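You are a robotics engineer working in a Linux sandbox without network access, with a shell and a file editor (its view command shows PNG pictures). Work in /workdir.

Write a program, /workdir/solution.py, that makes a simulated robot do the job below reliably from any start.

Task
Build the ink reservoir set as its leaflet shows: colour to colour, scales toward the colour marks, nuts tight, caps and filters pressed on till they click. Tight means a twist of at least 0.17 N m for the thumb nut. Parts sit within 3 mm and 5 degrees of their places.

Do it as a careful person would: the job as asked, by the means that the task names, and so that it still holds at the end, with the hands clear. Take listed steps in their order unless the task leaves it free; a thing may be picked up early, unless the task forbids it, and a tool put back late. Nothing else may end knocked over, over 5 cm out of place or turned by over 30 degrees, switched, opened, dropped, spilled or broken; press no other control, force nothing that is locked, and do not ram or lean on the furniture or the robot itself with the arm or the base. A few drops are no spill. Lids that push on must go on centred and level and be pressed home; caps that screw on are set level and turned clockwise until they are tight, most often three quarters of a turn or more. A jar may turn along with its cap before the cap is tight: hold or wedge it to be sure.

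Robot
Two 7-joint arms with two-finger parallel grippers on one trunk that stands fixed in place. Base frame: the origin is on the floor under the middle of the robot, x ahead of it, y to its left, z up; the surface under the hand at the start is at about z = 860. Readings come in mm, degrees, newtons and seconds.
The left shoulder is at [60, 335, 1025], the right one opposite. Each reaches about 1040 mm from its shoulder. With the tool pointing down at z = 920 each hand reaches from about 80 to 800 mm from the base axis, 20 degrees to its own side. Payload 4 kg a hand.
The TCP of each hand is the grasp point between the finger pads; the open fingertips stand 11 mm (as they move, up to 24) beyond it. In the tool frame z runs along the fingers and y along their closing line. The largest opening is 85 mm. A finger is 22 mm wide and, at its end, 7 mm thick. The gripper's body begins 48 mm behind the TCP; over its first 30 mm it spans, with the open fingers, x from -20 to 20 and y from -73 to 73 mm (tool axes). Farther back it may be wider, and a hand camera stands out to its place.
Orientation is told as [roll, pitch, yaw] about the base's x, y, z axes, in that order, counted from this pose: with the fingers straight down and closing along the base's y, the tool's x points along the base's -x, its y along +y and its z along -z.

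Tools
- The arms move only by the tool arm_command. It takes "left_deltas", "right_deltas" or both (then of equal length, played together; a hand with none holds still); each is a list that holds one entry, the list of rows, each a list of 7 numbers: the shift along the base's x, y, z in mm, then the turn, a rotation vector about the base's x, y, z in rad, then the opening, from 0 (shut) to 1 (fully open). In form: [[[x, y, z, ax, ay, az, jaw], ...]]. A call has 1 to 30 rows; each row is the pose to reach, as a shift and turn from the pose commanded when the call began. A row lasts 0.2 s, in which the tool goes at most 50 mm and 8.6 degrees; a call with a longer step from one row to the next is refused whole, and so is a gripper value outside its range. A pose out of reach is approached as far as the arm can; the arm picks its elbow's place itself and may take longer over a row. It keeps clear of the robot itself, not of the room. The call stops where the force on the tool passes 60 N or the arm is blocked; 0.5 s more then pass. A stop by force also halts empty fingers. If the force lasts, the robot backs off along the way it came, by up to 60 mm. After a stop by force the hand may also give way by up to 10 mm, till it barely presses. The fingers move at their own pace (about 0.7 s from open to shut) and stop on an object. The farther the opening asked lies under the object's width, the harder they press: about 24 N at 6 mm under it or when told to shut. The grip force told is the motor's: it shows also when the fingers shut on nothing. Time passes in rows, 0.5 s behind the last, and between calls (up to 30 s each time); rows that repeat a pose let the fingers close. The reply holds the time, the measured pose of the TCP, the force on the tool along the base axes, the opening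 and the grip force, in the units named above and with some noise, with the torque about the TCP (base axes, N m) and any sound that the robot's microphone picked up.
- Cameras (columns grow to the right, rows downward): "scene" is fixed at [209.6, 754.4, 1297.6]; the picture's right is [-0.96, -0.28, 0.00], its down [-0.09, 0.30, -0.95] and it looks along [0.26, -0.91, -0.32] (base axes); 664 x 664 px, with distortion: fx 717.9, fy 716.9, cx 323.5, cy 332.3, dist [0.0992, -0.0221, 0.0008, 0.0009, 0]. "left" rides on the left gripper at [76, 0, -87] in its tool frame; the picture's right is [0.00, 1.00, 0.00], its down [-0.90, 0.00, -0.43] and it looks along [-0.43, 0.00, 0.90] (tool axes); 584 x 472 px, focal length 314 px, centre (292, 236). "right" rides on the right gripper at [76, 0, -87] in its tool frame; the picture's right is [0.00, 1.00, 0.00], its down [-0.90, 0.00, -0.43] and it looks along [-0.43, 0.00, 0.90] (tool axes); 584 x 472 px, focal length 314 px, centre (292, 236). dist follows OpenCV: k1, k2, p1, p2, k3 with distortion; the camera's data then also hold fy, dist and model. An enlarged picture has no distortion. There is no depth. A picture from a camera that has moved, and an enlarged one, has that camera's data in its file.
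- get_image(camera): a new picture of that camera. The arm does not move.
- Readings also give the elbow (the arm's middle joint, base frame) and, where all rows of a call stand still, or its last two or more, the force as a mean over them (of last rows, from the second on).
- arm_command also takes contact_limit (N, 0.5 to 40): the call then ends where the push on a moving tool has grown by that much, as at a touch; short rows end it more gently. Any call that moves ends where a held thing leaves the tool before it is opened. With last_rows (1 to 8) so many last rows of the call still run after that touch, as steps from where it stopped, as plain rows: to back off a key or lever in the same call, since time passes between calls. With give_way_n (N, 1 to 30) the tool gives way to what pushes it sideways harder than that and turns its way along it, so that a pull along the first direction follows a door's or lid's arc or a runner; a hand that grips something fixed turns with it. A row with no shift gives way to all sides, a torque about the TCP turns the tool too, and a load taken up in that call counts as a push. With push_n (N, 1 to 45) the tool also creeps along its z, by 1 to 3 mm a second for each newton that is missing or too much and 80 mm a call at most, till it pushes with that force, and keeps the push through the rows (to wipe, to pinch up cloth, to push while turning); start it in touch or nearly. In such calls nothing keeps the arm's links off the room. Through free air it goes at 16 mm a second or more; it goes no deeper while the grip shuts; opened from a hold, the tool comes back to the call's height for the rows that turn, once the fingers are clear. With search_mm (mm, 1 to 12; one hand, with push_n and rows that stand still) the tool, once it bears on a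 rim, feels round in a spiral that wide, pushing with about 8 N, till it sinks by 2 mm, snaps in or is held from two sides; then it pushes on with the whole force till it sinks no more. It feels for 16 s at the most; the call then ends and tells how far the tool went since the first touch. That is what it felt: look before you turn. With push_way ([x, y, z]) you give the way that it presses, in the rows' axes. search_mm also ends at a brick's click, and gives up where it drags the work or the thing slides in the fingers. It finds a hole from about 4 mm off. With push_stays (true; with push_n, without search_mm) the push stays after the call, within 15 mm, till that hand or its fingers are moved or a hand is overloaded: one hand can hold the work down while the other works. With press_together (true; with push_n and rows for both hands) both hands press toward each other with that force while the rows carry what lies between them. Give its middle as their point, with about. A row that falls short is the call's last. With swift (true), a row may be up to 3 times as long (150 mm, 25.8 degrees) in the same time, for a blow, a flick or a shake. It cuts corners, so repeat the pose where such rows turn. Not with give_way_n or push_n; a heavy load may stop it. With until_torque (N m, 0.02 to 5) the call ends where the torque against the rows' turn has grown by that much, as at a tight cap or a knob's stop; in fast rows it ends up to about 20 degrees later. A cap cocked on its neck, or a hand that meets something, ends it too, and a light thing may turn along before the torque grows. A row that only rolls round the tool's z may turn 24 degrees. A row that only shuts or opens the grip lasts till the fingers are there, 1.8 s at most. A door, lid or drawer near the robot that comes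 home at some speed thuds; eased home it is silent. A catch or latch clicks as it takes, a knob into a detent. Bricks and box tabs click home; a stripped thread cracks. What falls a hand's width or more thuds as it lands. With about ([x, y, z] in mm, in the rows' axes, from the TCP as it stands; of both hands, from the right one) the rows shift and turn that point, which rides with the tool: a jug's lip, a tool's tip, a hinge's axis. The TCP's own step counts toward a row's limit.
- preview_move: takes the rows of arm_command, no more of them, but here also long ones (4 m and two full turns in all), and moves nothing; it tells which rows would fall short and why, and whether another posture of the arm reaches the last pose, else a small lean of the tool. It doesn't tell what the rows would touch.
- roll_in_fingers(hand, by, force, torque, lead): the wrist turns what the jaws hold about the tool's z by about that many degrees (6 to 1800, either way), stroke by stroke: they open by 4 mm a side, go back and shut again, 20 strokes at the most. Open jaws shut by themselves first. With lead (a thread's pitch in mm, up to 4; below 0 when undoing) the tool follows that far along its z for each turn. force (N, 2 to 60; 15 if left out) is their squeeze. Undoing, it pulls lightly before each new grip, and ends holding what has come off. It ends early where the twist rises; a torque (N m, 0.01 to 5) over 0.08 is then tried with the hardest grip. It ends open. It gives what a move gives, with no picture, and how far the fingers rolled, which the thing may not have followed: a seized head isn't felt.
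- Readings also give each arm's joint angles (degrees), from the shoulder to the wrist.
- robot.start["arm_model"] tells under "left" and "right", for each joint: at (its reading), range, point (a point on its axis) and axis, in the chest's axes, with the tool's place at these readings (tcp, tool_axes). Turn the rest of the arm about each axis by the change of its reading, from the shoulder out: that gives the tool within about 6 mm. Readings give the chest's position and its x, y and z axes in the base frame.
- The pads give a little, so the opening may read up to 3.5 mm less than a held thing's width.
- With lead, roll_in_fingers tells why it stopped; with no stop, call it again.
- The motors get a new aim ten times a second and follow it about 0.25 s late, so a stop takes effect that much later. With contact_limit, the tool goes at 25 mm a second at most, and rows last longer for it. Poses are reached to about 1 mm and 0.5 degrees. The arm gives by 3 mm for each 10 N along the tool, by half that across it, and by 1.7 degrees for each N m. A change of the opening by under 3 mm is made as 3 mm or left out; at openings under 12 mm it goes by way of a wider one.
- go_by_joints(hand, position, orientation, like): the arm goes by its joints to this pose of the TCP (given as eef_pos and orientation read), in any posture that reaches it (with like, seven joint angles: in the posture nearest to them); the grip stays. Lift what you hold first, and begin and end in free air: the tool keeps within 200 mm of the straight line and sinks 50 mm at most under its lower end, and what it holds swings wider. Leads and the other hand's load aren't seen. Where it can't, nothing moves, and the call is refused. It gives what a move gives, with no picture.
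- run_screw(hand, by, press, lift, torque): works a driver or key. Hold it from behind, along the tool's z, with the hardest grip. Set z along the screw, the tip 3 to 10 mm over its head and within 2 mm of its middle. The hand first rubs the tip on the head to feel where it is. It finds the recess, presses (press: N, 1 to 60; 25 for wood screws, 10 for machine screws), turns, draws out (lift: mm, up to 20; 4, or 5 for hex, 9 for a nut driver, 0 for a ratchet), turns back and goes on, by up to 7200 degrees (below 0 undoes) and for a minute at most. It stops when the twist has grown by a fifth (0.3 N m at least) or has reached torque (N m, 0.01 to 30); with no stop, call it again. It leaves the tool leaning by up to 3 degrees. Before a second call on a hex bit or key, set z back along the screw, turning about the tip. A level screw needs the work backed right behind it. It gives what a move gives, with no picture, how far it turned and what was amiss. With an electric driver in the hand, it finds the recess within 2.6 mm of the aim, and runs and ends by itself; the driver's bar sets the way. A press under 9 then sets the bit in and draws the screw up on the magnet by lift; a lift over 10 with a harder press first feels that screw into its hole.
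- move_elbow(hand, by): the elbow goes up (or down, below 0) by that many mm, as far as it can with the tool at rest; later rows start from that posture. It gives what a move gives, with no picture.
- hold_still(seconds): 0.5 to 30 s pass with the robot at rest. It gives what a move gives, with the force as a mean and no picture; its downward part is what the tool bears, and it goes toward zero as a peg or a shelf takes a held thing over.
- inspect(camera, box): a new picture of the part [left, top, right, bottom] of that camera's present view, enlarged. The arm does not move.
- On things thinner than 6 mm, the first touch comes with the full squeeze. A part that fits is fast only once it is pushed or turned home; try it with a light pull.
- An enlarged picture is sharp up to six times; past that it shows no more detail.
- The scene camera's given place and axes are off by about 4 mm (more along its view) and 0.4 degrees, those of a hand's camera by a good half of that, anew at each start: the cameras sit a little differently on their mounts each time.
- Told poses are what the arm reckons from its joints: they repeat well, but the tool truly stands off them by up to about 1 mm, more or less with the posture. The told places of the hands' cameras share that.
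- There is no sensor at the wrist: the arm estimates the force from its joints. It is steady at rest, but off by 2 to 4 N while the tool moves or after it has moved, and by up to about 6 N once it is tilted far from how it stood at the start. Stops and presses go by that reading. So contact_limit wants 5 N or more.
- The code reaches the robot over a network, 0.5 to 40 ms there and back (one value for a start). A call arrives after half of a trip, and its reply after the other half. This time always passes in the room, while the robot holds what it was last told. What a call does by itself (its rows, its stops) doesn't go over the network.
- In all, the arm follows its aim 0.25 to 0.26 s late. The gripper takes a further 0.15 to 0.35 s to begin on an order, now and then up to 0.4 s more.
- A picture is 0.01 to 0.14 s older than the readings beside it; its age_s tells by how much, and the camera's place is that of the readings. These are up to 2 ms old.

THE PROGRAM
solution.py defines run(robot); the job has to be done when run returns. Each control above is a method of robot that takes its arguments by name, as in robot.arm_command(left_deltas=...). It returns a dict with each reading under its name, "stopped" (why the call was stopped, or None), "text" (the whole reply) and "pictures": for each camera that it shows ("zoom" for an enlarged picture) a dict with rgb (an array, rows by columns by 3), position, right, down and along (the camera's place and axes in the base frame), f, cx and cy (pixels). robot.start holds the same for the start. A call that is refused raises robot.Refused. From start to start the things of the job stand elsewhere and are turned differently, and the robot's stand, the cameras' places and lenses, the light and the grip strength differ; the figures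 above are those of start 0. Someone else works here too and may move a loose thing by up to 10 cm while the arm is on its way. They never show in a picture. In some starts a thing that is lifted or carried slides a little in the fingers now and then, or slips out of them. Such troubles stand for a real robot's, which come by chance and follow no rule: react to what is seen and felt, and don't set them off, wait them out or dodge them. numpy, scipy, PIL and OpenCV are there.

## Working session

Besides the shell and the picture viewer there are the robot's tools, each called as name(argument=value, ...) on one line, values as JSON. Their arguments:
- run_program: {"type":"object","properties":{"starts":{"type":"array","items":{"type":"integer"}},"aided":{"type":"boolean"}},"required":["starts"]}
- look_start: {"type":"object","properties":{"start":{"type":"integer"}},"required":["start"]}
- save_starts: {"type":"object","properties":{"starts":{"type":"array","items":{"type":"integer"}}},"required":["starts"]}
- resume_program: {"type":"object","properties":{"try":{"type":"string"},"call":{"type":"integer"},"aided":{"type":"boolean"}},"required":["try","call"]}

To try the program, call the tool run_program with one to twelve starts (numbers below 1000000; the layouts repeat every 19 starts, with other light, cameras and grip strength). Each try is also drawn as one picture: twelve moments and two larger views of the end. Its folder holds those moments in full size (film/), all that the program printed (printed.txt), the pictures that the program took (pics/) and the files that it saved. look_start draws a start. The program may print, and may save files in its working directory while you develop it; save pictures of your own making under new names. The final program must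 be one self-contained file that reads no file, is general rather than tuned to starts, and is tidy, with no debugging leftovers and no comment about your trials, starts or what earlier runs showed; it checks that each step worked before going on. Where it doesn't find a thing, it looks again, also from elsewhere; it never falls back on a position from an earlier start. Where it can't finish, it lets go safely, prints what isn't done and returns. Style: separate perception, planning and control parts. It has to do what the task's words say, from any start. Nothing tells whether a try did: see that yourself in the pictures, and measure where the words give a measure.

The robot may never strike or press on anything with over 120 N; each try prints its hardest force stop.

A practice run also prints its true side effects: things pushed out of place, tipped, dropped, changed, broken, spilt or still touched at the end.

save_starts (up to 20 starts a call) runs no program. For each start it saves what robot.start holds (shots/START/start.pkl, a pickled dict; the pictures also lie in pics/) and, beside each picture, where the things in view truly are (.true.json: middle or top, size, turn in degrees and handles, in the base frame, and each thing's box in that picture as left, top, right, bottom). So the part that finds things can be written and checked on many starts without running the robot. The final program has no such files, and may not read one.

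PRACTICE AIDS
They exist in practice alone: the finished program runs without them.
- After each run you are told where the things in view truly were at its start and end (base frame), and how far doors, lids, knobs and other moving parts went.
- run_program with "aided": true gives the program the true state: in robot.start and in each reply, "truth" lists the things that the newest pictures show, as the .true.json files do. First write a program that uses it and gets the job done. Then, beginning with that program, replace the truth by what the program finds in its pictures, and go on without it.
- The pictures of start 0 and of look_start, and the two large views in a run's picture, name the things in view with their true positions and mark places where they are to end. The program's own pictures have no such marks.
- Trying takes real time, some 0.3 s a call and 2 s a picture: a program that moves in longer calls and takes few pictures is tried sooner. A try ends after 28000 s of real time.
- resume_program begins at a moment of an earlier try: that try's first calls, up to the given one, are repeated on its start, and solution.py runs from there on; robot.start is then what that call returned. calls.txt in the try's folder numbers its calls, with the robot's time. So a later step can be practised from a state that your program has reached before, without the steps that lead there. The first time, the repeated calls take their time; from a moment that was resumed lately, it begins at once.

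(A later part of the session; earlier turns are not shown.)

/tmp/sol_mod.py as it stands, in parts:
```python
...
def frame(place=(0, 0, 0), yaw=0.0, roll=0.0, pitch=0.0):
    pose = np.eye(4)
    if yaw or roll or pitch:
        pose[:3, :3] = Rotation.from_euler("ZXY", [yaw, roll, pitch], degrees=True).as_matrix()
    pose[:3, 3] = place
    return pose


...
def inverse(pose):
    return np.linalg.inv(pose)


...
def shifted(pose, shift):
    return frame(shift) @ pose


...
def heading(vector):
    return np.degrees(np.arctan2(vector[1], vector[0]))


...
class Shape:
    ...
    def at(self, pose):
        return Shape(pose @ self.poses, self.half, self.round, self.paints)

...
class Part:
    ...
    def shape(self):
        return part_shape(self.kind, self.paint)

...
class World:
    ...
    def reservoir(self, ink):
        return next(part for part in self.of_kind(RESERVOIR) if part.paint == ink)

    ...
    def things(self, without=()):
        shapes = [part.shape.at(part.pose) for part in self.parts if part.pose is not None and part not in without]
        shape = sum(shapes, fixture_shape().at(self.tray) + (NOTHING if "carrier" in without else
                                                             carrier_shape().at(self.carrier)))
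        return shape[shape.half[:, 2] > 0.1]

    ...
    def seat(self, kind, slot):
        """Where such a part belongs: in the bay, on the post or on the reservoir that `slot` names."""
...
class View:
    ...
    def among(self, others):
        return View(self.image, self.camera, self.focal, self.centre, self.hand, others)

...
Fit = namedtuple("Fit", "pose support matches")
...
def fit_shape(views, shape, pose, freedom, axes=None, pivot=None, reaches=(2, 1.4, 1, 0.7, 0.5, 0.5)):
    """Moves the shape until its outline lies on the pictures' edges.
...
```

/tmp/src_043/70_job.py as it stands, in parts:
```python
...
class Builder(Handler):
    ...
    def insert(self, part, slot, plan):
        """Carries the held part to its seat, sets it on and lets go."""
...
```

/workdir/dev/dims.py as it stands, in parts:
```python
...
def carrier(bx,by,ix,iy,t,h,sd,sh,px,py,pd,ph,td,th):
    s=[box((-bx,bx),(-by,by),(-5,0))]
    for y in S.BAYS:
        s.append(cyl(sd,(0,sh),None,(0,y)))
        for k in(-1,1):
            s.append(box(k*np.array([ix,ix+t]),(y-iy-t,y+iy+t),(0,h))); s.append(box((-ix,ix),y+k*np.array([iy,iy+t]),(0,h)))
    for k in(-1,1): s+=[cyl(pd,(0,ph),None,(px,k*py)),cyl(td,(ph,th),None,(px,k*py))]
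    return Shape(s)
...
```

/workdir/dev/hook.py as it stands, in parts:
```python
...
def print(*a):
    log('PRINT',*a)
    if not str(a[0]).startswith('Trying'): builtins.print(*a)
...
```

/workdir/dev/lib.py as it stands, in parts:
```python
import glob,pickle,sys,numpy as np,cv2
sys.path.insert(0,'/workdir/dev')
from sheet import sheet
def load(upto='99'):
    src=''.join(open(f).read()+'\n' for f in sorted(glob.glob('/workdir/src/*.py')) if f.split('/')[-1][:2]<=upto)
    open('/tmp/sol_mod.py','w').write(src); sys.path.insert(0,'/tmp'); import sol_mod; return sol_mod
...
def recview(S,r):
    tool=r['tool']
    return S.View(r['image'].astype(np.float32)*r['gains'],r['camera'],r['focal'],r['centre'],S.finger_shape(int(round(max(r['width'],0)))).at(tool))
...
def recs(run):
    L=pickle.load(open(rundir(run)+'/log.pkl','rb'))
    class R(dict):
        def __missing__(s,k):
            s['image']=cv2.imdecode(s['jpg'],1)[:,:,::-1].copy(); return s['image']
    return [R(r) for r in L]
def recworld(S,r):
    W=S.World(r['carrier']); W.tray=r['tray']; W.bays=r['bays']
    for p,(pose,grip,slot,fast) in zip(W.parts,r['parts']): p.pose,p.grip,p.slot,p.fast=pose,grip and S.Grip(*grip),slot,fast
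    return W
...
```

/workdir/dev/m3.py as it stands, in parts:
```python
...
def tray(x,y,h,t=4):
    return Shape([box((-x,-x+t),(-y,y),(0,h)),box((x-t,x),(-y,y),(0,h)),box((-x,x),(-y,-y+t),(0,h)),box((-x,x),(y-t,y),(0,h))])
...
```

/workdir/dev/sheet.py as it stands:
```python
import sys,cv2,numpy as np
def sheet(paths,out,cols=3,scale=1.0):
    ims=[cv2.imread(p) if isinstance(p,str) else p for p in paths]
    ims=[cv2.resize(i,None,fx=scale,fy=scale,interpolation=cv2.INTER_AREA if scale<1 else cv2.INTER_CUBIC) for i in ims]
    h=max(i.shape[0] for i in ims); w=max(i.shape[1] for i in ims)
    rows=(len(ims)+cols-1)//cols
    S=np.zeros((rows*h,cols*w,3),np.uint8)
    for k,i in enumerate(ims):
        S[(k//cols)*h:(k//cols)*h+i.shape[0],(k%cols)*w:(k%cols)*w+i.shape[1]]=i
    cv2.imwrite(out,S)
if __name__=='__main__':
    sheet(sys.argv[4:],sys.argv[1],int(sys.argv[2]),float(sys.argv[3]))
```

```bash
cd /workdir; cat > dev/t_drift.py <<'E'
import sys; sys.path.insert(0,'/workdir/dev')
from lib import *
S=load('40')
for run in sys.argv[1:]:
    L=recs(run); out=[]
    last=L[-1]
    for i,r in enumerate(L):
        if 'align' in r['stack'] and i+1<len(L):
            W=recworld(S,r); W2=recworld(S,L[i+1]); part=next(p for p in W.parts if p.grip)
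            if part.kind in (S.CAP,S.FILTER):
                a,b=W.reservoir(part.paint).pose,W2.reservoir(part.paint).pose
                nom=W.tray@S.frame((0,W.bays[part.paint],0))
                out.append('%s%s:%s>%s'%(part.kind.name[0],part.paint[:3],(a-nom)[:2,3].round(1).tolist(),(b-nom)[:2,3].round(1).tolist()))
            else:
                d=W2.carrier-W2.tray; out.append('%s%s%.2f'%(part.kind.name[0],d[:2,3].round(1).tolist(),S.heading(W2.carrier[:3,0])-S.heading(W2.tray[:3,0])))
    print(run,' '.join(out).replace(', ',','))
E
python3 dev/t_drift.py 43.75 43.69 43.70 43.63 43.68 43.73; grep -n "def match_edges" -B3 -A42 src/30_vision.py
```

```text
43.75 p[-0.3,-0.7]-0.02 p[-0.2,-0.6]-0.02 p[0.2,0.1]-0.02 p[-0.1,0.1]-0.03 r[-0.5,-0.6]-0.02 r[-0.5,-0.6]-0.02 r[-0.6,-0.5]-0.05 r[-0.6,-0.5]-0.05 s[-0.3,-1.2]-0.04 t[0.1,-0.1]-0.08 t[-0.2,0.3]-0.15 fblu:[-0.1,1.6]>[0.5,2.3] fyel:[0.8,0.2]>[0.8,0.2] fyel:[0.8,0.2]>[0.8,0.2] fyel:[0.8,0.2]>[0.8,0.2] fbla:[-0.0,0.3]>[-0.0,0.3] fyel:[0.8,0.2]>[0.8,0.2] fyel:[0.8,0.2]>[0.8,0.2] fyel:[0.8,0.2]>[0.8,0.2] fbla:[-0.0,0.3]>[-0.0,0.3]
43.69 p[-0.1,-0.2]0.14 p[-0.7,-0.3]0.26 p[-0.0,0.0]0.31 p[-0.3,-0.4]0.36 r[-0.3,-0.4]0.39 r[-0.3,-0.0]0.41 r[0.9,0.3]0.37 r[0.9,0.3]0.37 s[-0.1,1.1]0.39 t[-0.0,-0.2]0.38 t[0.3,-0.5]0.37 fbla:[-1.0,-0.7]>[-1.2,-1.2] fblu:[-0.0,-0.9]>[0.1,-0.7] fyel:[0.8,-0.4]>[0.4,0.1] fpin:[1.0,0.3]>[0.7,0.3] vbla:[-1.2,-1.2]>[-1.1,-0.7] vblu:[0.1,-0.7]>[-0.3,-0.3] vpin:[0.7,0.3]>[0.9,-0.0] vyel:[0.4,0.1]>[0.7,0.3]
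43.70 p[-0.8,0.3]0.15 p[-0.3,0.5]0.26 p[0.0,0.1]0.32 p[0.5,-0.0]0.37 r[0.7,-0.2]0.28 r[0.7,-0.2]0.28 r[0.4,0.3]0.30 r[0.7,0.2]0.28 s[0.3,-0.3]0.28 t[0.6,-0.2]0.27 t[-0.3,-0.1]0.30 fbla:[-0.9,0.9]>[-0.6,-0.0] fblu:[-0.4,0.2]>[0.2,0.0] fpin:[-0.1,-1.0]>[0.8,-1.1] fyel:[-0.3,-0.1]>[-0.6,0.3] vbla:[-0.6,-0.0]>[0.1,0.3] vblu:[0.2,0.0]>[0.1,-0.3] vpin:[0.8,-1.1]>[1.2,0.1] vyel:[-0.6,0.3]>[0.6,0.5]
43.63 p[0.1,0.3]0.03 p[0.3,0.4]0.03 p[-0.1,-0.5]0.12 p[-0.5,-0.7]0.20 r[-0.0,0.2]0.15 r[-0.0,0.2]0.15 r[-0.4,-0.5]0.22 r[0.5,-0.5]0.22 s[-0.5,0.1]0.23 t[-0.2,-0.3]0.22 t[-0.9,-0.4]0.25 fbla:[-1.9,-0.4]>[-1.7,-0.4] fblu:[-1.0,-0.5]>[-0.7,-0.0] fpin:[-0.9,0.1]>[-1.7,-0.5] fyel:[-0.2,-0.8]>[-0.5,-0.6] vbla:[-1.7,-0.4]>[-1.5,-0.6] vblu:[-0.7,-0.0]>[-0.7,-0.1] vpin:[-1.7,-0.5]>[0.0,0.1] vyel:[-0.5,-0.6]>[-0.8,-0.3]
43.68 p[-0.1,-0.0]-0.06 p[-0.1,-0.1]-0.13 p[-0.0,0.1]-0.04 p[-0.1,0.4]-0.03 r[-0.0,0.1]-0.06 r[-0.1,0.3]-0.04 r[-0.0,-0.1]-0.03 r[-0.1,-0.1]-0.06 s[-0.2,0.2]-0.09 t[0.1,-0.3]-0.13 t[-0.2,-0.2]-0.20 fbla:[0.5,-0.2]>[-0.4,-1.3] fpin:[0.2,0.6]>[-0.3,-0.6] fyel:[0.2,-0.6]>[0.7,-0.8] fblu:[-1.2,-0.6]>[-1.5,-0.7] vbla:[-0.4,-1.3]>[-0.2,0.3] vblu:[-1.5,-0.7]>[-0.6,-1.4] vpin:[-0.3,-0.6]>[0.3,0.2] vyel:[0.7,-0.8]>[0.4,0.4] vblu:[-0.6,-1.4]>[-1.2,-0.2]
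43.73 p[0.0,-0.2]0.01 p[-0.0,-0.1]0.06 p[0.2,-0.4]0.07 p[0.3,-0.0]0.04 r[0.1,-0.1]0.05 r[-0.0,-0.2]0.04 r[0.1,-0.6]0.07 r[0.1,-0.6]0.07 s[-0.1,0.1]0.08 t[-0.0,-0.2]0.05 t[0.3,-0.3]0.08 fbla:[0.3,-2.0]>[-0.3,-0.4] fblu:[-0.0,-0.0]>[0.0,-0.5] fpin:[-0.1,-0.3]>[0.0,-0.5] fyel:[0.2,-0.5]>[0.7,-0.4] vbla:[-0.3,-0.4]>[0.1,0.4] vblu:[0.0,-0.5]>[0.4,0.1] vpin:[0.0,-0.5]>[0.2,-0.3] vyel:[0.7,-0.4]>[1.0,0.0]
74-Matches = namedtuple("Matches", "view points targets normals weights misses")
75-
76-
77:def match_edges(view, shape, reach, spacing):
78-    """Pairs the shape's outline with the strongest picture edges within `reach` millimetres."""
79-    points, pixels, normals = view.outline(shape, spacing)
80-    if len(points) == 0:
81-        return Matches(view, points, pixels, normals, np.zeros(0), np.zeros(0))
82-    scale = view.scale(points)
83-    reach = max(reach * np.median(scale), 2.0)
84-    offsets = np.arange(-np.ceil(reach) - 2, np.ceil(reach) + 2.5)
85-    line = pixels[:, None] + offsets[:, None] * normals[:, None]
86-    along = normals[:, None, ::-1] * [1, -1] * max(0.42 * np.median(scale), 0.6)
87-    profile = sum(view.sample(line + side * along) for side in range(-2, 3)) / 5
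88-    slope = np.linalg.norm(profile[:, 2:] - profile[:, :-2], axis=-1)
89-    before, here, after = slope[:, :-2], slope[:, 1:-1], slope[:, 2:]
90-    contrast = here / (profile[:, 2:-2].mean(-1) + 40)
91-    strength = contrast ** 2 / (contrast ** 2 + 0.08 ** 2) * ((here >= before) & (here > after))
92-    best = np.argmax(strength * contrast ** 0.25 * np.exp(-(offsets[2:-2] / reach) ** 2), 1)
93-    at = np.arange(len(best)), best
94-    offset = offsets[2:-2][best] + np.clip(
95-        (after[at] - before[at]) / np.maximum(4 * here[at] - 2 * before[at] - 2 * after[at], 1e-6), -0.5, 0.5)
96-    return Matches(view, points, pixels + offset[:, None] * normals, normals, strength[at], offset / scale)
97-
98-
99-Fit = namedtuple("Fit", "pose support matches")
100-
101-
102-def edge_spacing(shape):
103-    return max(shape.half.max() / 25, 1.0)
104-
105-
106-def fit_shape(views, shape, pose, freedom, axes=None, pivot=None, reaches=(2, 1.4, 1, 0.7, 0.5, 0.5)):
107-    """Moves the shape until its outline lies on the pictures' edges.
108-
109-    `freedom` is how far it may be off: three shifts, and three turns about its point `pivot`, along
110-    `axes` (the base's if left out). The support is the share of the outline that found an edge.
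111-    """
112-    axes = np.eye(3) if axes is None else axes
113-    pivot = shape.poses[0, :3, 3] if pivot is None else pivot
114-    freedom = np.asarray(freedom, float)
115-    spacing = edge_spacing(shape)
116-    total = np.zeros(6)
117-    for reach in reaches:
118-        placed, centre = shape.at(pose), moved(pose, pivot)
119-        found = [match_edges(view, placed, reach, spacing) for view in views]
```

```bash
cd /workdir; cat > dev/t_align.py <<'E'
import sys; sys.path.insert(0,'/workdir/dev')
from lib import *
from multiprocessing import Pool
S=load('40')
def one(run):
    L=recs(run); out=[]
    for i,r in enumerate(L):
        if 'align' not in r['stack'] or i+3>=len(L): continue
        W=recworld(S,r); k=next(n for n,p in enumerate(W.parts) if p.grip); part=W.parts[k]
        if part.kind not in (S.CAP,S.FILTER): continue
        later=None
        for j in range(i+2,min(i+5,len(L))):
            if 'align' in L[j]['stack']: break
            pose,grip,slot,fast=L[j]['parts'][k]
            if pose is not None and grip is None and slot is not None: later=pose; break
        if run=='43.75' and part.paint=='blue': later=S.frame((588.5,-25.3,943))
        if later is None: continue
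        owner=W.reservoir(part.paint); others=W.things(without=[owner])+part.shape.at(r['tool']@part.grip.held)
        view=recview(S,r).among(others); local=S.inverse(owner.pose)@W.seat(part.kind,part.paint)
        nom=W.carrier@S.frame((0,W.bays[part.paint],0))
        fr=(1.5,1.5,0.1,0,0,0.1)
        def err(f): return ((f.pose@local)-later)[:2,3]
        a=S.fit_shape([view],owner.shape,owner.pose,fr); b=S.fit_shape([view],owner.shape,nom,fr)
        ms=[S.fit_shape([view],owner.shape,S.shifted(nom,(x,y,0)),fr) for x,y in ((1.5,0),(-1.5,0),(0,1.5),(0,-1.5))]+[b]
        c=max(ms,key=lambda f:f.support)
        out.append((run,str(part),err(S.Fit(owner.pose,0,0)),err(S.Fit(nom,0,0)),err(a),err(b),err(c),a.support,b.support,c.support))
    return out
if __name__=='__main__':
    R=sum(Pool(4).map(one,sys.argv[1:]),[])
    pickle.dump(R,open('/tmp/al.pkl','wb'))
    for kind in ('cap','filter'):
      for n,name in enumerate('noted nominal fit_noted fit_nom multi'.split()):
        e=np.array([r[2+n] for r in R if kind in r[1]]); d=np.linalg.norm(e,axis=1)
        print(kind,name,len(d),'mean',e.mean(0).round(2),'rms %.2f max %.2f >1.2: %d'%(np.sqrt((d**2).mean()),d.max(),(d>1.2).sum()))
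    for r in R:
        if max(np.linalg.norm(r[k]) for k in (4,5,6))>1.2: print(r[0],r[1],*[x.round(1).tolist() for x in r[2:7]],np.round(r[7:],2))
E
nproc; OMP_NUM_THREADS=1 python3 dev/t_align.py 43.59 43.63 43.64 43.65 43.67 43.68 43.69 43.70 43.72 43.73 43.74 43.75 40.60 40.62 40.71 40.57 40.66
```

```text
2
cap noted 65 mean [-0.44  0.2 ] rms 1.11 max 3.01 >1.2: 20
cap nominal 65 mean [-0.44  0.21] rms 1.00 max 1.99 >1.2: 13
cap fit_noted 65 mean [-0.51 -0.16] rms 0.93 max 3.67 >1.2: 9
cap fit_nom 65 mean [-0.46 -0.21] rms 0.83 max 2.29 >1.2: 10
cap multi 65 mean [-0.53 -0.21] rms 0.95 max 2.29 >1.2: 17
filter noted 46 mean [-0.72 -0.26] rms 1.33 max 2.84 >1.2: 20
filter nominal 46 mean [-0.65  0.17] rms 1.23 max 2.97 >1.2: 15
filter fit_noted 46 mean [-0.28  0.01] rms 0.99 max 1.78 >1.2: 13
filter fit_nom 46 mean [-0.24  0.1 ] rms 1.04 max 2.78 >1.2: 12
filter multi 46 mean [-0.23  0.03] rms 0.99 max 1.80 >1.2: 12
43.59 black filler cap [-1.4, -0.2] [-1.0, 0.3] [-1.2, -0.3] [-1.3, -0.1] [-1.3, -0.1] [0.57 0.6  0.61]
43.59 pink filler cap [-1.0, 0.9] [-0.3, 1.9] [-0.9, -0.2] [-0.1, 0.0] [1.3, 0.0] [0.57 0.61 0.63]
43.59 blue vent filter [-2.2, 1.0] [-1.7, 2.4] [-1.1, 1.3] [-1.1, 1.3] [-1.1, 1.3] [0.8 0.8 0.8]
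43.59 pink vent filter [-2.8, -0.7] [-2.3, 1.2] [-1.3, -0.5] [-2.6, 0.9] [-1.2, -0.5] [0.66 0.46 0.65]
43.63 black vent filter [-1.5, -0.2] [-1.1, 0.0] [-1.3, -0.3] [-1.3, -0.3] [-1.2, -0.3] [0.67 0.67 0.67]
43.64 black filler cap [-0.0, 1.3] [0.2, 1.2] [0.2, -0.5] [0.1, -0.4] [-1.5, -0.5] [0.49 0.5  0.61]
43.64 blue filler cap [-0.2, 0.9] [0.2, 0.8] [-1.1, 0.1] [0.1, -0.0] [-1.3, -0.2] [0.62 0.53 0.63]
43.64 black vent filter [-0.1, -0.9] [-0.1, 0.8] [-1.2, -0.1] [-0.5, 0.8] [-1.2, 0.0] [0.58 0.54 0.57]
43.67 blue filler cap [0.5, -0.3] [-0.1, 0.5] [0.8, -1.1] [0.6, -0.8] [0.9, -0.8] [0.59 0.58 0.61]
43.67 yellow vent filter [0.9, -1.5] [0.3, -0.3] [1.3, -0.4] [1.3, -0.4] [1.3, -0.4] [0.72 0.72 0.72]
43.68 black filler cap [0.7, -0.1] [0.3, -0.3] [-0.3, -1.2] [-0.3, -1.3] [-0.3, -1.3] [0.61 0.63 0.63]
43.68 blue filler cap [-0.9, 0.2] [0.1, 0.7] [-1.3, 0.1] [-0.2, 0.1] [-1.2, 0.2] [0.63 0.6  0.64]
43.69 black vent filter [-0.8, -1.7] [0.2, -0.9] [-0.7, -1.2] [-0.6, -1.2] [-0.6, -1.2] [0.63 0.62 0.62]
43.70 blue filler cap [-1.7, 0.7] [-1.7, 0.2] [-1.0, 0.5] [-1.1, 0.5] [-1.1, 0.5] [0.6  0.61 0.61]
43.72 blue vent filter [-0.6, 1.4] [-0.5, 1.7] [0.6, 1.2] [0.6, 1.2] [0.6, 1.2] [0.66 0.65 0.66]
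43.73 pink filler cap [-0.4, -0.1] [-0.1, -0.3] [-0.3, -0.3] [-0.2, -0.3] [-1.4, -0.4] [0.56 0.57 0.6 ]
43.73 black vent filter [-1.4, -1.0] [-0.9, -0.8] [-1.3, -0.2] [-0.4, -0.1] [-0.4, -0.1] [0.54 0.62 0.62]
43.74 blue filler cap [-0.9, -0.2] [-1.4, -0.4] [-0.9, -0.4] [-1.0, -0.9] [-1.0, -0.9] [0.55 0.57 0.58]
43.74 pink filler cap [-0.8, 0.1] [-0.4, 0.1] [-1.2, -0.3] [-1.4, -0.3] [-1.3, -0.3] [0.6 0.6 0.6]
43.74 black filler cap [-1.7, 0.2] [-1.6, -0.4] [-1.8, -1.0] [-2.0, -1.0] [-2.0, -1.0] [0.54 0.56 0.56]
43.75 blue filler cap [-0.4, 3.0] [-0.4, 1.3] [0.2, 3.7] [-0.2, 0.8] [-1.8, 0.7] [0.39 0.54 0.61]
40.60 black vent filter [-0.8, -0.1] [-0.7, 1.5] [-1.4, -0.4] [-1.0, -0.4] [-1.1, -0.4] [0.7  0.66 0.68]
40.60 pink vent filter [-2.4, -0.8] [-1.9, 0.1] [-1.7, -0.1] [-1.6, -0.0] [-1.6, -0.0] [0.66 0.72 0.72]
40.62 blue vent filter [-1.0, 1.6] [-0.6, 1.4] [0.4, 1.7] [0.4, 1.7] [0.4, 1.7] [0.75 0.74 0.74]
40.71 black filler cap [-0.1, 0.9] [-0.8, 0.7] [0.5, -0.4] [-1.4, -0.7] [-1.4, -0.8] [0.49 0.59 0.59]
40.71 pink filler cap [-1.1, 0.6] [-0.4, 1.2] [-1.2, -0.3] [-1.3, -0.2] [-1.3, -0.2] [0.62 0.63 0.63]
40.71 black vent filter [0.6, -1.7] [-0.8, -0.4] [0.4, -1.2] [-0.0, -1.2] [-0.0, -1.2] [0.57 0.57 0.57]
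40.71 blue vent filter [-0.5, -1.0] [-0.4, -0.1] [1.1, -1.4] [1.2, -1.3] [1.2, -1.3] [0.69 0.69 0.69]
40.57 black filler cap [-2.0, -0.2] [-1.9, 0.3] [-1.5, 0.3] [-1.9, 0.2] [-1.9, 0.2] [0.55 0.57 0.57]
40.57 pink vent filter [-2.2, 0.2] [-1.9, -0.7] [-1.1, 0.3] [-1.5, -0.1] [-1.5, -0.1] [0.6  0.63 0.63]
40.66 pink filler cap [-1.5, 0.0] [-1.4, -0.2] [-1.1, 0.1] [-1.2, 0.3] [-1.2, 0.3] [0.59 0.6  0.6 ]
40.66 blue vent filter [-1.9, 0.4] [-1.2, -0.1] [-1.0, -0.5] [-1.1, -0.8] [-1.1, -0.8] [0.71 0.7  0.7 ]
```

```bash
cd /workdir; grep -n "def see_seated" -A22 src/35_finding.py; grep -n "def fit_held" -A32 src/35_finding.py; grep -n "^SURE\|^LIKELY" src/*.py; grep -n "Still holding" -B32 -A28 runs/043_start68/log.txt | cut -c1-165
```

```text
290:def see_seated(look, part):
291-    """The sighting of a part that should stand upright close to its noted pose."""
292-    rough = look.scan(part.shape, part.pose, 2)
293-    return look.fit(part.shape, rough.pose, (1, 1, 0.3, 0.1, 0.1, 0.5 * (not part.kind.round)), part.kind.crisp)
294-
295-
296-def is_exposed(view, part, world):
297-    """Whether most of the part's top shows in the view."""
298-    points = part.middle + _circle(8, 0) * min(part.kind.size[:2]) * 0.4 + UP * part.kind.size[2] / 2
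299-    return view.among(world.things(without=[part]) + world.shelf).shows(points).mean() > 0.7
300-
301-
302-def in_plain_sight(view, points, world):
303-    """For each point, whether a small part that lay there would show well in a whole picture."""
304-    return (view.contains(points, 20) & (np.linalg.norm(points - view.eye, axis=1) < 400)
305-            & ~view.hand.hides(points, view.eye, 7) & ~(world.things() + world.shelf).hides(points + 6 * UP, view.eye, 2))
306-
307-
308-def looks_absent(look, part, world):
309-    """Whether the part's colours are not where it should show in a whole picture."""
310-    if not look.view.contains(part.middle, 25) or not is_exposed(look.view, part, world):
311-        return False
312-    look.coarse = look.coarse.among(world.things(without=[part]))
352:def fit_held(view, part, tool, width, lifted):
353-    """The pose of the held part in the tool's frame, as a sighting.
354-
355-    One picture hardly tells depth. So the part may have slid either downward or sideways but
356-    not both: by preference downward once it is lifted, and sideways before. A reservoir hangs
357-    steadily and its sides mirror other things, so its colour counts little and a swing is doubted.
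358-    """
359-    shape, start, closing = part.shape, tool @ part.grip.held, tool[:3, 1]
360-    if part.kind is SEAL:
361-        shape = Shape(shape.poses, shape.half * [1, min(width / SEAL.size[1], 1), 1], shape.round, shape.paints)
362-    down = unit(closing * closing[2] - UP)
363-    pivot = pad_contact(part, part.grip.held, width)
364-    look, hangs = Look(view, start[:3, 3], 0.5 if part.kind.round else 1.0), part.kind is RESERVOIR
365-
366-    def fit(pose, freedom, weight):
367-        found = look.fit(shape, pose, freedom, part.kind.crisp, 0.15 if hangs else 0.65, pivot=pivot,
368-                         axes=np.transpose([np.cross(closing, down), closing, down]))
369-        held = inverse(tool) @ found.pose
370-        return Sighting(found.score, weight * found.rank, held) if pad_contact(part, held, width) is not None else UNSEEN
371-
372-    def likeliest(slides, pitches, reach):
373-        centre = start[:3, 3] if pivot is None else moved(start, pivot)
374-        slips = [frame(centre + down * slide) @ nudge(np.r_[0, 0, 0, pitch * closing]) @ frame(-centre) @ start
375-                 for slide, pitch in product(slides, pitches)]
376-        return sorted(((look.scan(shape, slip, reach), slip) for slip in slips), key=lambda pair: -pair[0].rank)[:3]
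377-
378-    def search(slid, pitches, turns, weight):
379-        if slid:
380-            return [fit(slip, (0, 0.4, 2, *turns), weight) for _, slip in likeliest(range(-4, 15, 2), pitches, 1.5)]
381-        return [fit(scan.pose, (2, 0.6, 0, *turns), weight) for scan, _ in likeliest((0,), pitches, 7)]
382-
383-    shifts = (0, 0.4, 2) if lifted else (2, 0.6, 0)
384-    slight, loose = (0.3, 0 if part.kind.round else 3, 0), (8 if part.kind is SEAL else 0.3, 8, 0)
src/35_finding.py:5:SURE, LIKELY = 0.55, 0.36
319- 884 1529    push 17 2 None -> None at[585.1, -25.7, 972.3]^10.8 w20.7 F16.8 T0.03 (3.7s)
320- 889 1534    see_seated blue filler cap -> S0.77 [589.0, -25.6, 942.7]^0.1  #218 
321- 889 1534  > advance vent filter
322- 889 1534    plan black vent filter -> T0.3 right held[-1.4, -0.0, 32.2]^10.0 pick[448, -279, 898, -165, 10, 0] place[621, 22, 984, -151, 10, 0]  
323- 895 1540    check black vent filter -> True [453.0, -277.9, 866.0]^0.0 n3  #219 
324- 899 1546    feel [448.9, -279.0, 897.9] [-0.0, -0.0, -1.0] 10 -> -0.3 at[448.2, -279.1, 897.7]^10.0 w28.9 F1.9 T-0.05 
325- 902 1547    fit_held black vent filter -> S0.79 [-1.1, 0.1, 32.2]^10.0  w18.0 #221 
326- 904 1549    fit_held black vent filter -> S0.77 [-1.1, 0.0, 32.2]^10.0  w18.0 #222 
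327- 906 1552    fit_held black vent filter -> S0.81 [-1.0, -0.1, 31.8]^10.0  w18.0 #223 
328- 908 1553    fit_held black vent filter -> S0.79 [-1.0, 0.0, 31.8]^10.0  w18.0 #224 
329- 909 1553    align black vent filter black -> [0.2, 2.1, -0.0]^0.0  
330- 913 1558      TXT heard: snap
331- 913 1558    feel [0.0, 0.0, 982.8] [-0.0, -0.0, -1.0] 10 -> 0.5 at[622.1, 23.3, 983.3]^10.0 w18.0 F1.7 T-0.2 
332- 917 1561    see_seated black vent filter -> S0.87 [625.7, 25.3, 951.8]^0.1  #226 
333- 917 1561  > advance vent filter [blue,pink,yellow]
334- 917 1561    plan blue vent filter -> T0.3 right held[-1.4, -0.0, 32.2]^10.0 pick[398, -340, 892, -180, 10, 0] place[620, -24, 984, -195, 10, 0]  
335- 922 1567    check blue vent filter -> True [403.0, -339.6, 860.0]^0.0 n3  #227 
336- 924 1571    feel [398.8, -339.6, 891.9] [-0.0, -0.0, -1.0] 10 -> -0.4 at[398.6, -339.7, 891.5]^10.1 w25.8 F3.8 T-0.12 
337- 927 1573    fit_held blue vent filter -> S0.76 [-1.6, 0.0, 32.1]^10.0  w18.0 #229 
338- 929 1574    fit_held blue vent filter -> S0.78 [-1.6, -0.2, 32.1]^10.0  w18.0 #230 
339- 931 1578    fit_held blue vent filter -> S0.67 [-1.6, -0.4, 32.1]^10.0  w18.0 #231 
340- 933 1580    fit_held blue vent filter -> S0.73 [-1.5, 0.1, 31.7]^10.0  w18.0 #232 
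341- 934 1580    align blue vent filter blue -> [1.0, -0.2, 0.0]^0.0  
342- 938 1585    feel [0.0, 0.0, 982.6] [-0.0, -0.0, -1.0] 10 -> 2.0 at[621.2, -24.8, 984.7]^9.9 w18.0 F5.9 T0.02 
343- 939 1587    push 17 2 None -> None at[622.1, -24.3, 984.3]^10.4 w18.0 F17.0 T-0.03 (3.0s)
344- 940 1604    push 17 2 4 -> None at[623.3, -27.3, 984.2]^10.0 w18.0 F7.6 T-0.2 (24.4s)
345- 941 1606    push 20 2 None -> None at[625.2, -28.0, 979.2]^10.7 w17.7 F18.3 T-0.16 (3.5s)
346- 945 1609    fit_held blue vent filter -> S0.59 [-0.6, 0.1, 26.3]^10.0  w17.7 #234 
347- 945 1609  PRINT Trying again: the blue vent filter has shifted in the fingers.
348- 947 1611  > put_down blue vent filter
349- 949 1612    fit_held blue vent filter -> S0.65 [-2.1, -0.0, 24.9]^17.1  w17.7 #235 
350- 951 1617    fit_held blue vent filter -> S0.78 [-2.0, 0.1, 24.6]^17.1  w17.7 #236 
351: 951 1617  PRINT Still holding the blue vent filter: the blue vent filter has shifted in the fingers.
352- 953 1618  > put_down blue vent filter
353- 955 1619    fit_held blue vent filter -> S0.73 [-1.9, 0.1, 24.3]^17.1  w17.7 #237 
354- 957 1621    fit_held blue vent filter -> S0.66 [-1.6, 0.1, 23.3]^17.1  w17.7 #238 
355- 961 1626    feel [0.0, 0.0, 886.4] [-0.0, -0.0, -1.0] 6 -> 0.5 at[305.1, 34.0, 886.9]^17.0 w17.7 F3.7 T0.18 
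356- 965 1629    check blue vent filter -> True [304.5, 38.4, 859.9]^0.0 n1  #239 (3.6s)
357- 965 1629  > advance vent filter [blue,pink,yellow]
358- 965 1629    plan pink vent filter -> T0.5 right held[-1.4, 0.0, 32.2]^10.0 pick[566, -337, 898, -270, 10, 0] place[621, -74, 983, -194, 10, 0]  (3.1s)
359- 972 1641    check pink vent filter -> True [566.1, -340.9, 866.0]^0.0 n3  #240 
360- 975 1646    feel [566.1, -336.7, 897.9] [-0.0, -0.0, -1.0] 10 -> -0.0 at[566.9, -336.6, 897.9]^10.0 w25.8 F1.9 T-0.17 
361- 978 1648    fit_held pink vent filter -> S0.69 [-1.7, 0.1, 32.1]^10.0  w17.7 #242 
362- 980 1650    fit_held pink vent filter -> S0.56 [-1.7, -0.2, 32.1]^10.0  w17.7 #243 
363- 982 1653    fit_held pink vent filter -> S0.68 [-1.8, -0.1, 32.5]^10.0  w17.7 #244 
364- 984 1654    fit_held pink vent filter -> S0.70 [-1.8, -0.2, 32.7]^10.0  w17.7 #245 
365- 985 1654    align pink vent filter pink -> [0.7, 0.9, 0.0]^0.0  
366- 989 1659    feel [0.0, 0.0, 983.3] [-0.0, -0.0, -1.0] 10 -> 0.9 at[622.3, -73.4, 984.2]^9.9 w17.7 F4.0 T-0.18 
367- 990 1662    push 17 2 None -> None at[623.3, -72.8, 983.4]^10.5 w17.7 F16.4 T-0.16 (3.2s)
368- 991 1679    push 17 2 4 -> None at[623.3, -74.0, 983.1]^10.0 w17.7 F7.5 T-0.01 (21.1s)
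369- 992 1681      TXT heard: snap
370- 992 1681    push 20 2 None -> None at[624.6, -74.6, 980.9]^10.6 w17.7 F20.1 T-0.1 (3.3s)
371- 997 1685    see_seated pink vent filter -> S0.80 [626.1, -75.1, 951.4]^0.2  #247 
372- 997 1685  > advance vent filter [blue,yellow]
373- 997 1685    plan yellow vent filter -> T0.4 right held[-1.4, -0.0, 32.2]^10.0 pick[401, -34, 892, -180, 10, 0] place[622, -127, 984, -165, 10, 0]  
374-1003 1691    check yellow vent filter -> True [405.4, -34.0, 860.0]^0.0 n3  #248 
375-1007 1697    feel [401.2, -34.0, 891.9] [-0.0, -0.0, -1.0] 10 -> 0.1 at[400.7, -34.0, 892.0]^10.2 w26.5 F3.1 T-0.01 
376-1010 1699    fit_held yellow vent filter -> S0.79 [-1.4, -0.0, 32.2]^10.0  w17.7 #250 
377-1012 1700    fit_held yellow vent filter -> S0.78 [-1.5, -0.1, 32.9]^10.0  w17.7 #251 
378-1014 1703    fit_held yellow vent filter -> S0.70 [-1.5, 0.1, 32.7]^10.0  w17.7 #252 
379-1016 1704    fit_held yellow vent filter -> S0.76 [-1.4, 0.0, 32.3]^10.0  w17.7 #253 
```

```bash
cd /workdir; for d in runs/043_*; do echo -n "$d snaps $(grep -c 'heard.*snap' $d/log.txt) "; grep -c "torque grew" $d/log.txt; done; sed -n 292,320p runs/043_start68/log.txt | cut -c1-165; OMP_NUM_THREADS=1 python3 dev/t_nut2.py 43.59 43.63 43.64 43.65 43.67 43.68 43.69 43.70 43.72 43.73 43.74 2>&1 | cut -c1-200 | head -60
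```

```text
runs/043_start59 snaps 8 2
runs/043_start63 snaps 8 2
runs/043_start64 snaps 8 2
runs/043_start65 snaps 8 2
runs/043_start67 snaps 8 2
runs/043_start68 snaps 8 2
runs/043_start69 snaps 8 2
runs/043_start70 snaps 8 2
runs/043_start72 snaps 8 2
runs/043_start73 snaps 8 2
runs/043_start74 snaps 6 2
runs/043_start75 snaps 2 2
 820 1440          fit_held blue filler cap -> S0.44 [9.1, -0.0, 18.9]^90.0  w20.4 #202 (4.0s)
 824 1446          feel [0.0, 0.0, 888.8] [-0.0, -0.0, -1.0] 6 -> 0.7 at[302.4, -45.5, 889.5]^0.3 w20.7 F2.5 T-0.05 
 828 1449          check blue filler cap -> True [307.9, -53.7, 870.2]^89.8 n1  #203 
 828 1449  > advance filler cap [blue]
 828 1449    > free blue filler cap
 828 1449      > set_aside blue filler cap
 828 1449        plan blue filler cap -> T7.6 right held[-7.8, 0.0, 28.9]^55.0 pick[296, -34, 890, -60, -35, 0] place[315, 23, 885, -60, 55, 0]  (16.8s)
 835 1465        check blue filler cap -> True [307.8, -54.0, 870.6]^89.7 n2  #204 (3.6s)
 840 1472        feel [296.2, -34.4, 890.0] [-0.0, -0.0, -1.0] 10 -> -0.8 at[295.9, -35.3, 889.2]^34.5 w29.6 F2.9 T-0.17 
 843 1474        fit_held blue filler cap -> S0.80 [-9.9, -0.2, 29.1]^60.4  w20.7 #206 
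 843 1474        > put_down blue filler cap T7.6 right held[-7.8, 0.0, 28.9]^55.0 pick[296, -34, 890, -60, -35, 0] place[315, 23, 885, -60, 55, 0]
 845 1476          fit_held blue filler cap -> S0.85 [-10.0, -0.3, 29.0]^60.4  w20.7 #207 
 847 1479          fit_held blue filler cap -> S0.84 [-9.8, -0.3, 28.9]^60.4  w20.7 #208 
 849 1480          fit_held blue filler cap -> S0.83 [-9.8, -0.1, 28.9]^60.4  w20.7 #209 
 853 1485          feel [0.0, 0.0, 882.6] [-0.0, -0.0, -1.0] 6 -> 0.0 at[315.8, 22.5, 882.7]^60.4 w20.7 F1.7 T-0.02 
 857 1487          check blue filler cap -> True [306.4, 39.3, 859.8]^0.2 n1  #210 
 857 1487  > advance filler cap [blue]
 857 1487    plan blue filler cap -> T4.3 right held[-0.9, -0.0, 29.2]^10.0 pick[302, 38, 889, -165, 10, 0] place[584, -25, 972, -180, 10, 0]  (36.5s)
 864 1508    check blue filler cap -> True [306.5, 39.1, 859.8]^0.2 n2  #211 
 869 1514    feel [302.4, 38.0, 888.7] [-0.0, -0.0, -1.0] 10 -> 0.1 at[303.3, 37.8, 888.9]^10.1 w28.9 F2.5 T-0.01 
 872 1516    fit_held blue filler cap -> S0.71 [-1.5, -0.1, 29.1]^10.0  w20.7 #213 
 874 1518    fit_held blue filler cap -> S0.70 [-1.7, 0.1, 30.0]^10.0  w20.7 #214 
 876 1521    fit_held blue filler cap -> S0.72 [-1.5, 0.0, 29.3]^10.0  w20.7 #215 
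 878 1522    fit_held blue filler cap -> S0.66 [-1.4, -0.2, 28.4]^10.0  w20.7 #216 
 879 1522    align blue filler cap blue -> [-0.3, -0.1, 0.0]^0.0  
 883 1527    feel [0.0, 0.0, 970.4] [-0.0, -0.0, -1.0] 10 -> 3.0 at[584.9, -25.9, 973.4]^10.3 w20.7 F7.1 T-0.02 
 884 1529      TXT heard: snap
 884 1529    push 17 2 None -> None at[585.1, -25.7, 972.3]^10.8 w20.7 F16.8 T0.03 (3.7s)
 889 1534    see_seated blue filler cap -> S0.77 [589.0, -25.6, 942.7]^0.1  #218 
43.59 18 id 0.89/0.40 r6.5/3.5 ^0 | 19 id 0.92/0.43 r6.7/3.8 ^0 | 27 ch 0.83/0.38 r6.0/3.3 ^0 | 28 ch 0.83/0.37 r6.0/3.2 ^0 | 70 ch 0.92/0.38 r6.1/3.2 ^0 | 159 ch 0.80/0.42 r5.7/3.6 ^0 | 167 seat 0.77
43.63 15 id 0.84/0.34 r6.1/3.0 ^0 | 16 id 0.85/0.36 r6.3/3.1 ^0 | 27 ch 0.98/0.44 r7.0/3.7 ^0 | 28 ch 0.80/0.33 r5.7/2.8 ^0 | 157 ch 0.88/0.40 r6.3/3.4 ^0 | 164 seat 0.78/0.33 r5.6/2.8 | 165 seat 0.80
43.64 18 id 0.82/0.35 r6.0/3.0 ^0 | 87 id 0.72/0.30 r5.2/2.6 ^0 | 90 ch 0.97/0.37 r7.0/3.2 ^0 | 108 ch 0.93/0.36 r6.8/3.1 ^0 | 168 ch 0.78/0.30 r5.6/2.6 ^0 | 172 ch 0.67/0.27 r4.8/2.3 ^0 | 180 seat 0.
43.65 16 id 0.80/0.43 r6.1/3.7 ^0 | 18 id 0.89/0.43 r6.2/3.5 ^0 | 40 ch 0.91/0.41 r6.7/3.5 ^0 | 52 ch 0.81/0.34 r5.8/3.0 ^0 | 94 ch 0.81/0.28 r5.8/2.4 ^0 | 106 ch 0.76/0.33 r5.5/2.9 ^0 | 149 ch 0.73/0
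43.67 15 id 0.89/0.38 r6.5/3.3 ^0 | 17 id 0.88/0.37 r6.4/3.3 ^0 | 27 ch 0.77/0.34 r5.4/2.9 ^0 | 32 ch 0.88/0.39 r6.4/3.4 ^0 | 131 ch 0.90/0.36 r6.5/3.1 ^0 | 141 ch 0.87/0.39 r6.2/3.3 ^0 | 149 seat 0.8
43.68 19 id 0.95/0.44 r6.8/3.8 ^0 | 20 id 0.85/0.39 r6.3/3.4 ^0 | 32 ch 0.94/0.42 r6.8/3.7 ^0 | 39 ch 0.87/0.36 r6.3/3.2 ^0 | 69 ch 0.47/0.21 r3.4/1.8 ^0 | 141 ch 0.62/0.25 r4.5/2.1 ^0 | 148 seat 0.83
43.69 37 id 0.89/0.37 r6.4/3.2 ^0 | 51 ch 0.91/0.38 r6.6/3.2 ^0 | 57 id 0.82/0.35 r6.0/3.0 ^0 | 109 ch 0.06/0.04 r0.4/0.4 ^8 | 133 id 0.84/0.34 r6.1/3.0 ^0 | 142 ch 0.78/0.29 r5.7/2.5 ^0 | 148 ch 0.78
43.70 18 id 0.73/0.32 r5.3/2.8 ^0 | 19 id 0.83/0.34 r6.1/3.0 ^0 | 32 ch 0.76/0.33 r5.5/2.9 ^0 | 82 ch 0.79/0.31 r5.5/2.6 ^0 | 171 ch 0.66/0.25 r4.7/2.1 ^0 | 180 seat 0.80/0.34 r5.7/2.9 | 181 seat 0.86
43.72 14 id 0.97/0.43 r6.9/3.6 ^0 | 17 id 0.78/0.40 r5.9/3.2 ^3 | 30 ch 0.83/0.35 r6.1/3.0 ^0 | 75 ch 0.71/0.32 r4.5/2.4 ^3 | 147 ch 0.94/0.39 r6.7/3.2 ^0 | 154 seat 0.93/0.40 r6.6/3.4 | 155 seat 0.83
43.73 16 id 0.85/0.35 r6.2/3.1 ^0 | 25 ch 0.73/0.30 r5.3/2.6 ^0 | 35 id 0.83/0.37 r5.8/3.1 ^0 | 77 ch 0.80/0.45 r5.7/3.7 ^0 | 160 ch 0.63/0.29 r4.4/2.4 ^0 | 168 seat 0.83/0.38 r5.8/3.2 | 169 seat 0.72
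43.74 15 id 0.60/0.24 r4.3/1.9 ^0 | 17 id 0.73/0.45 r5.6/3.9 ^0 | 70 ch 0.84/0.40 r6.0/3.4 ^0 | 82 ch 1.02/0.41 r7.3/3.3 ^0 | 222 ch 0.72/0.36 r5.1/3.0 ^0 | 229 seat 0.76/0.35 r5.4/3.0 | 230 seat 0.80
```

```bash
cd /workdir; OMP_NUM_THREADS=1 python3 dev/t_nut2.py 43.59 43.63 43.64 43.65 43.67 43.68 43.69 43.70 43.72 43.73 43.74 2>&1 | python3 -c "
import sys,re
for l in sys.stdin: print(l[:6],re.findall(r'seat (\S+)',l))"; sed -n 795,900p /dev/null; grep -n "PRINT" runs/043_start6[3459]/log.txt runs/043_start7[23]/log.txt | cut -c1-170
```

```text
43.59  ['0.77/0.36', '0.70/0.29', '0.94/0.45', '0.88/0.33', '0.92/0.42', '0.76/0.33']
43.63  ['0.78/0.33', '0.80/0.36', '0.81/0.31', '0.82/0.28', '0.90/0.35', '0.88/0.33']
43.64  ['0.83/0.35', '0.77/0.34', '0.74/0.25', '0.73/0.33', '0.85/0.33', '0.81/0.32']
43.65  ['0.93/0.47', '0.82/0.33', '0.76/0.27', '0.79/0.29', '0.86/0.35', '0.78/0.31']
43.67  ['0.85/0.34', '0.89/0.39', '0.80/0.32', '0.80/0.31', '0.91/0.38', '0.90/0.34']
43.68  ['0.83/0.36', '0.89/0.38', '0.85/0.33', '0.83/0.33', '0.91/0.39', '0.84/0.34']
43.69  ['0.81/0.33', '0.86/0.39', '0.87/0.37', '0.84/0.44', '0.88/0.36', '0.73/0.27']
43.70  ['0.80/0.34', '0.86/0.37', '0.93/0.41', '0.80/0.27', '0.91/0.37', '0.76/0.29']
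43.72  ['0.93/0.40', '0.83/0.32', '0.77/0.30', '0.82/0.30', '0.88/0.38', '0.85/0.34']
43.73  ['0.83/0.38', '0.72/0.35', '0.75/0.33', '0.84/0.26', '0.97/0.40', '0.81/0.30']
43.74  ['0.76/0.35', '0.80/0.35', '0.79/0.33', '0.83/0.35', '0.86/0.31', '0.78/0.30']
runs/043_start63/log.txt:209: 594 1020  PRINT Trying again: the right arm was stopped in row 7 (right hand): the held thing left the tool; the commanded pose is now the m
runs/043_start64/log.txt:180: 448  729  PRINT Trying again: the left arm was stopped in row 11 (left hand): the held thing left the tool; the commanded pose is now the me
runs/043_start64/log.txt:334: 948 1568  PRINT Trying again: the pink vent filter has shifted in the fingers.
runs/043_start65/log.txt:104: 253  371  PRINT Trying again: the thumb nut has shifted in the fingers.
runs/043_start65/log.txt:271: 795 1309  PRINT Trying again: the pink filler cap has shifted in the fingers.
runs/043_start65/log.txt:351: 972 1546  PRINT Trying again: the right arm was stopped in row 6 (right hand): the held thing left the tool; the commanded pose is now the m
runs/043_start69/log.txt:96: 228  492  PRINT Trying again: the port seal has shifted in the fingers.
runs/043_start69/log.txt:119: 287  566  PRINT Trying again: the fingers did not get the thumb nut right.
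runs/043_start69/log.txt:308: 890 1571  PRINT Trying again: the pink filler cap has shifted in the fingers.
runs/043_start72/log.txt:71: 165  302  PRINT Trying again: the fingers did not get the port seal right.
runs/043_start72/log.txt:271: 791 1444  PRINT Trying again: the pink filler cap has shifted in the fingers.
runs/043_start73/log.txt:133: 296  591  PRINT Trying again: there is no way to carry the pink reservoir.
```

```bash
cd /workdir; sed -n 122,150p runs/043_start73/log.txt | cut -c1-175; echo; sed -n 66,78p runs/043_start72/log.txt | cut -c1-175; echo; sed -n 131,142p runs/043_start74/log.txt | cut -c1-175; echo; sed -n 112,124p runs/043_start69/log.txt | cut -c1-175
```

```text
 272  550    fit_held yellow reservoir -> S0.75 [-13.0, 0.6, 61.8]^17.6  w56.0 #105 
 273  550    align yellow reservoir yellow -> [-0.2, -0.2, -0.0]^0.0  
 277  555    feel [0.0, 0.0, 930.4] [-0.0, -0.0, -1.0] 10 -> 2.9 at[703.8, -181.5, 933.3]^17.6 w56.0 F8.2 T0.15 
 282  560    see_seated yellow reservoir -> S0.69 [703.8, -175.1, 871.0]^0.1  #107 
 282  560  > advance reservoir [black,blue,pink]
 282  560    plan black reservoir -> T9.3 left held[-25.2, 0.0, 56.2]^35.0 pick[717, 97, 926, 82, 35, 0] place[704, -13, 932, 90, 35, 0]  (14.5s)
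 282  560    plan blue reservoir -> None  (7.6s)
 282  560    plan pink reservoir -> T7.0 left held[-20.6, 0.0, 49.7]^35.0 pick[716, 177, 918, 92, 35, -2] place[704, -113, 924, 90, 35, 0]  (5.1s)
 289  577    check pink reservoir -> True [717.8, 165.5, 865.8]^1.8 n2  #108 (12.3s)
 293  589    feel [715.7, 176.6, 918.5] [-0.0, -0.0, -1.0] 10 -> -0.8 at[715.6, 176.7, 917.7]^34.4 w67.1 F-0.6 T-0.03 (3.3s)
 296  591    fit_held pink reservoir -> S0.85 [-18.5, -0.2, 50.7]^33.5  w56.3 #110 
 296  591  PRINT Trying again: there is no way to carry the pink reservoir.
 298  602  > put_down pink reservoir
 300  604    fit_held pink reservoir -> S0.88 [-19.0, 0.1, 50.4]^34.2  w56.3 #111 
 302  607    fit_held pink reservoir -> S0.89 [-19.0, 0.1, 49.7]^34.5  w56.3 #112 
 304  608    fit_held pink reservoir -> S0.88 [-18.1, 0.3, 50.7]^33.2  w56.3 #113 
 306  612    feel [0.0, 0.0, 911.5] [-0.0, -0.0, -1.0] 6 -> 1.3 at[454.7, 93.6, 912.7]^33.4 w56.0 F2.6 T-0.11 
 310  616    check pink reservoir -> True [454.8, 81.5, 860.4]^0.4 n1  #114 (4.6s)
 310  616  > advance reservoir [black,blue,pink]
 310  616    plan black reservoir -> T8.8 left held[-25.2, 0.0, 56.2]^35.0 pick[717, 97, 926, 82, 35, 0] place[704, -13, 932, 90, 35, 0]  (3.9s)
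 310  616    plan blue reservoir -> None  
 310  616    plan pink reservoir -> T2.0 right held[0.0, 0.0, 56.2]^0.0 pick[455, 82, 917, -90, 0, 0] place[704, -125, 927, -90, 0, 0]  
 317  633    check pink reservoir -> True [454.9, 81.8, 859.7]^0.0 n2  #115 (18.3s)
 319  633    check yellow vent filter -> True [402.4, -9.8, 860.1]^0.0 n2  #117 (6.7s)
 321  644    feel [454.9, 81.8, 915.9] [-0.0, -0.0, -1.0] 10 -> 0.1 at[454.8, 82.3, 915.9]^0.1 w68.0 F3.2 T0.1 
 324  647    fit_held pink reservoir -> S0.78 [-0.9, -0.3, 56.2]^0.4  w56.0 #118 
 326  648    fit_held pink reservoir -> S0.76 [-0.8, -0.8, 56.2]^0.6  w56.0 #119 
 328  652    fit_held pink reservoir -> S0.82 [-0.6, -0.5, 56.4]^0.5  w56.0 #120 
 330  653    fit_held pink reservoir -> S0.82 [-0.7, -0.4, 56.1]^0.4  w56.0 #121 

 149  250    plan port seal -> T6.4 right held[-3.7, -0.0, 28.4]^10.0 pick[686, -243, 889, -180, 10, 0] place[605, -74, 900, -270, 10, 0]  (58.6s)
 156  292    check port seal -> True [686.7, -242.7, 860.0]^0.0 n3  #72 (13.8s)
 158  292    check port seal -> True [679.5, -177.2, 863.7]^21.5 n3  #74 
 159  292    check thumb nut -> True [656.6, -346.5, 866.8]^3.6 n2  #75 
 161  298    feel [685.5, -242.7, 888.7] [-0.0, -0.0, -1.0] 10 -> -0.1 at[685.7, -242.7, 888.6]^10.0 w27.2 F0.2 T0.04 
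 165  302  PRINT Trying again: the fingers did not get the port seal right.
 165  302  > advance port seal [pink,yellow]
 165  302    plan port seal -> None  (150.1s)
 165  302    > free port seal
 165  302      > set_aside port seal
 165  302        plan port seal -> None  (159.1s)
 165  302        plan port seal -> T10.2 right held[7.8, 0.1, 25.0]^21.5 pick[687, -177, 889, 0, 0, 0] place[361, 40, 888, 0, 0, 0]  (23.3s)
 171  342        check port seal -> True [679.4, -177.0, 863.6]^21.4 n3  #76 (3.4s)

 329  830  > advance port seal [yellow]
 329  830    plan port seal -> T8.1 right held[-6.0, 0.0, 27.5]^0.0 pick[442, -251, 894, -180, 0, 0] place[604, -118, 898, -90, 0, 0]  (50.8s)
 335  857    check port seal -> True [435.8, -250.8, 866.0]^0.0 n3  #157 (3.5s)
 337  857    check black vent filter -> True [498.2, -162.8, 866.0]^0.0 n3  #159 (5.1s)
 338  857    check pink vent filter -> True [505.4, -264.3, 866.0]^0.0 n3  #160 (4.4s)
 342  869    feel [441.8, -250.8, 893.5] [-0.0, -0.0, -1.0] 10 -> -0.6 at[441.7, -251.0, 892.9]^0.4 w26.4 F2.0 T-0.09 
 346  873  PRINT Trying again: the fingers did not get the port seal right.
 346  873  > advance port seal [yellow]
 346  873    > seek port seal
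 352  881      identify [480.0, -224.7, 872.9] -> None port seal [480.0, -224.5, 866.0]^0.0  #162 
 352  881    plan port seal -> T3.7 right held[-0.0, 0.0, 27.5]^0.0 pick[480, -225, 893, -90, 0, 0] place[604, -124, 898, -90, 0, 0]  (10.3s)
 357  893    check port seal -> True [479.3, -224.8, 866.0]^0.0 n2  #163 

 268  539    feel [0.0, 0.0, 897.7] [-0.0, -0.0, -1.0] 10 -> 0.4 at[653.4, -224.1, 898.2]^0.3 w17.3 F2.8 T0.3 (3.1s)
 272  542    see_seated port seal -> S0.94 [653.0, -224.5, 871.0]^0.0  #108 
 272  542  > free thumb nut
 272  542    > set_aside thumb nut
 272  542      plan thumb nut -> T1.9 right held[-0.9, -0.0, 29.0]^10.0 pick[735, -81, 889, -180, 10, 0] place[409, 33, 889, 0, 10, 0]  
 278  555      check thumb nut -> True [739.2, -80.9, 860.0]^0.0 n3  #109 
 283  561      feel [735.1, -80.9, 888.8] [-0.0, -0.0, -1.0] 10 -> -0.1 at[735.8, -80.8, 888.7]^9.6 w32.6 F0.2 T0.14 
 287  566  PRINT Trying again: the fingers did not get the thumb nut right.
 287  566  > advance reservoir
 287  566    plan black reservoir -> T0.6 right held[-6.3, 0.0, 55.7]^10.0 pick[623, 28, 921, -207, 10, 0] place[653, -78, 927, -90, 10, 0]  
 293  575    check black reservoir -> True [625.3, 27.2, 865.6]^0.0 n2  #111 
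 295  575    check blue reservoir -> False None n0  #113 (15.0s)
 297  594    feel [622.1, 28.8, 921.5] [-0.0, -0.0, -1.0] 10 -> 0.3 at[622.9, 28.5, 921.8]^10.0 w66.9 F0.2 T0.2 (3.6s)
```

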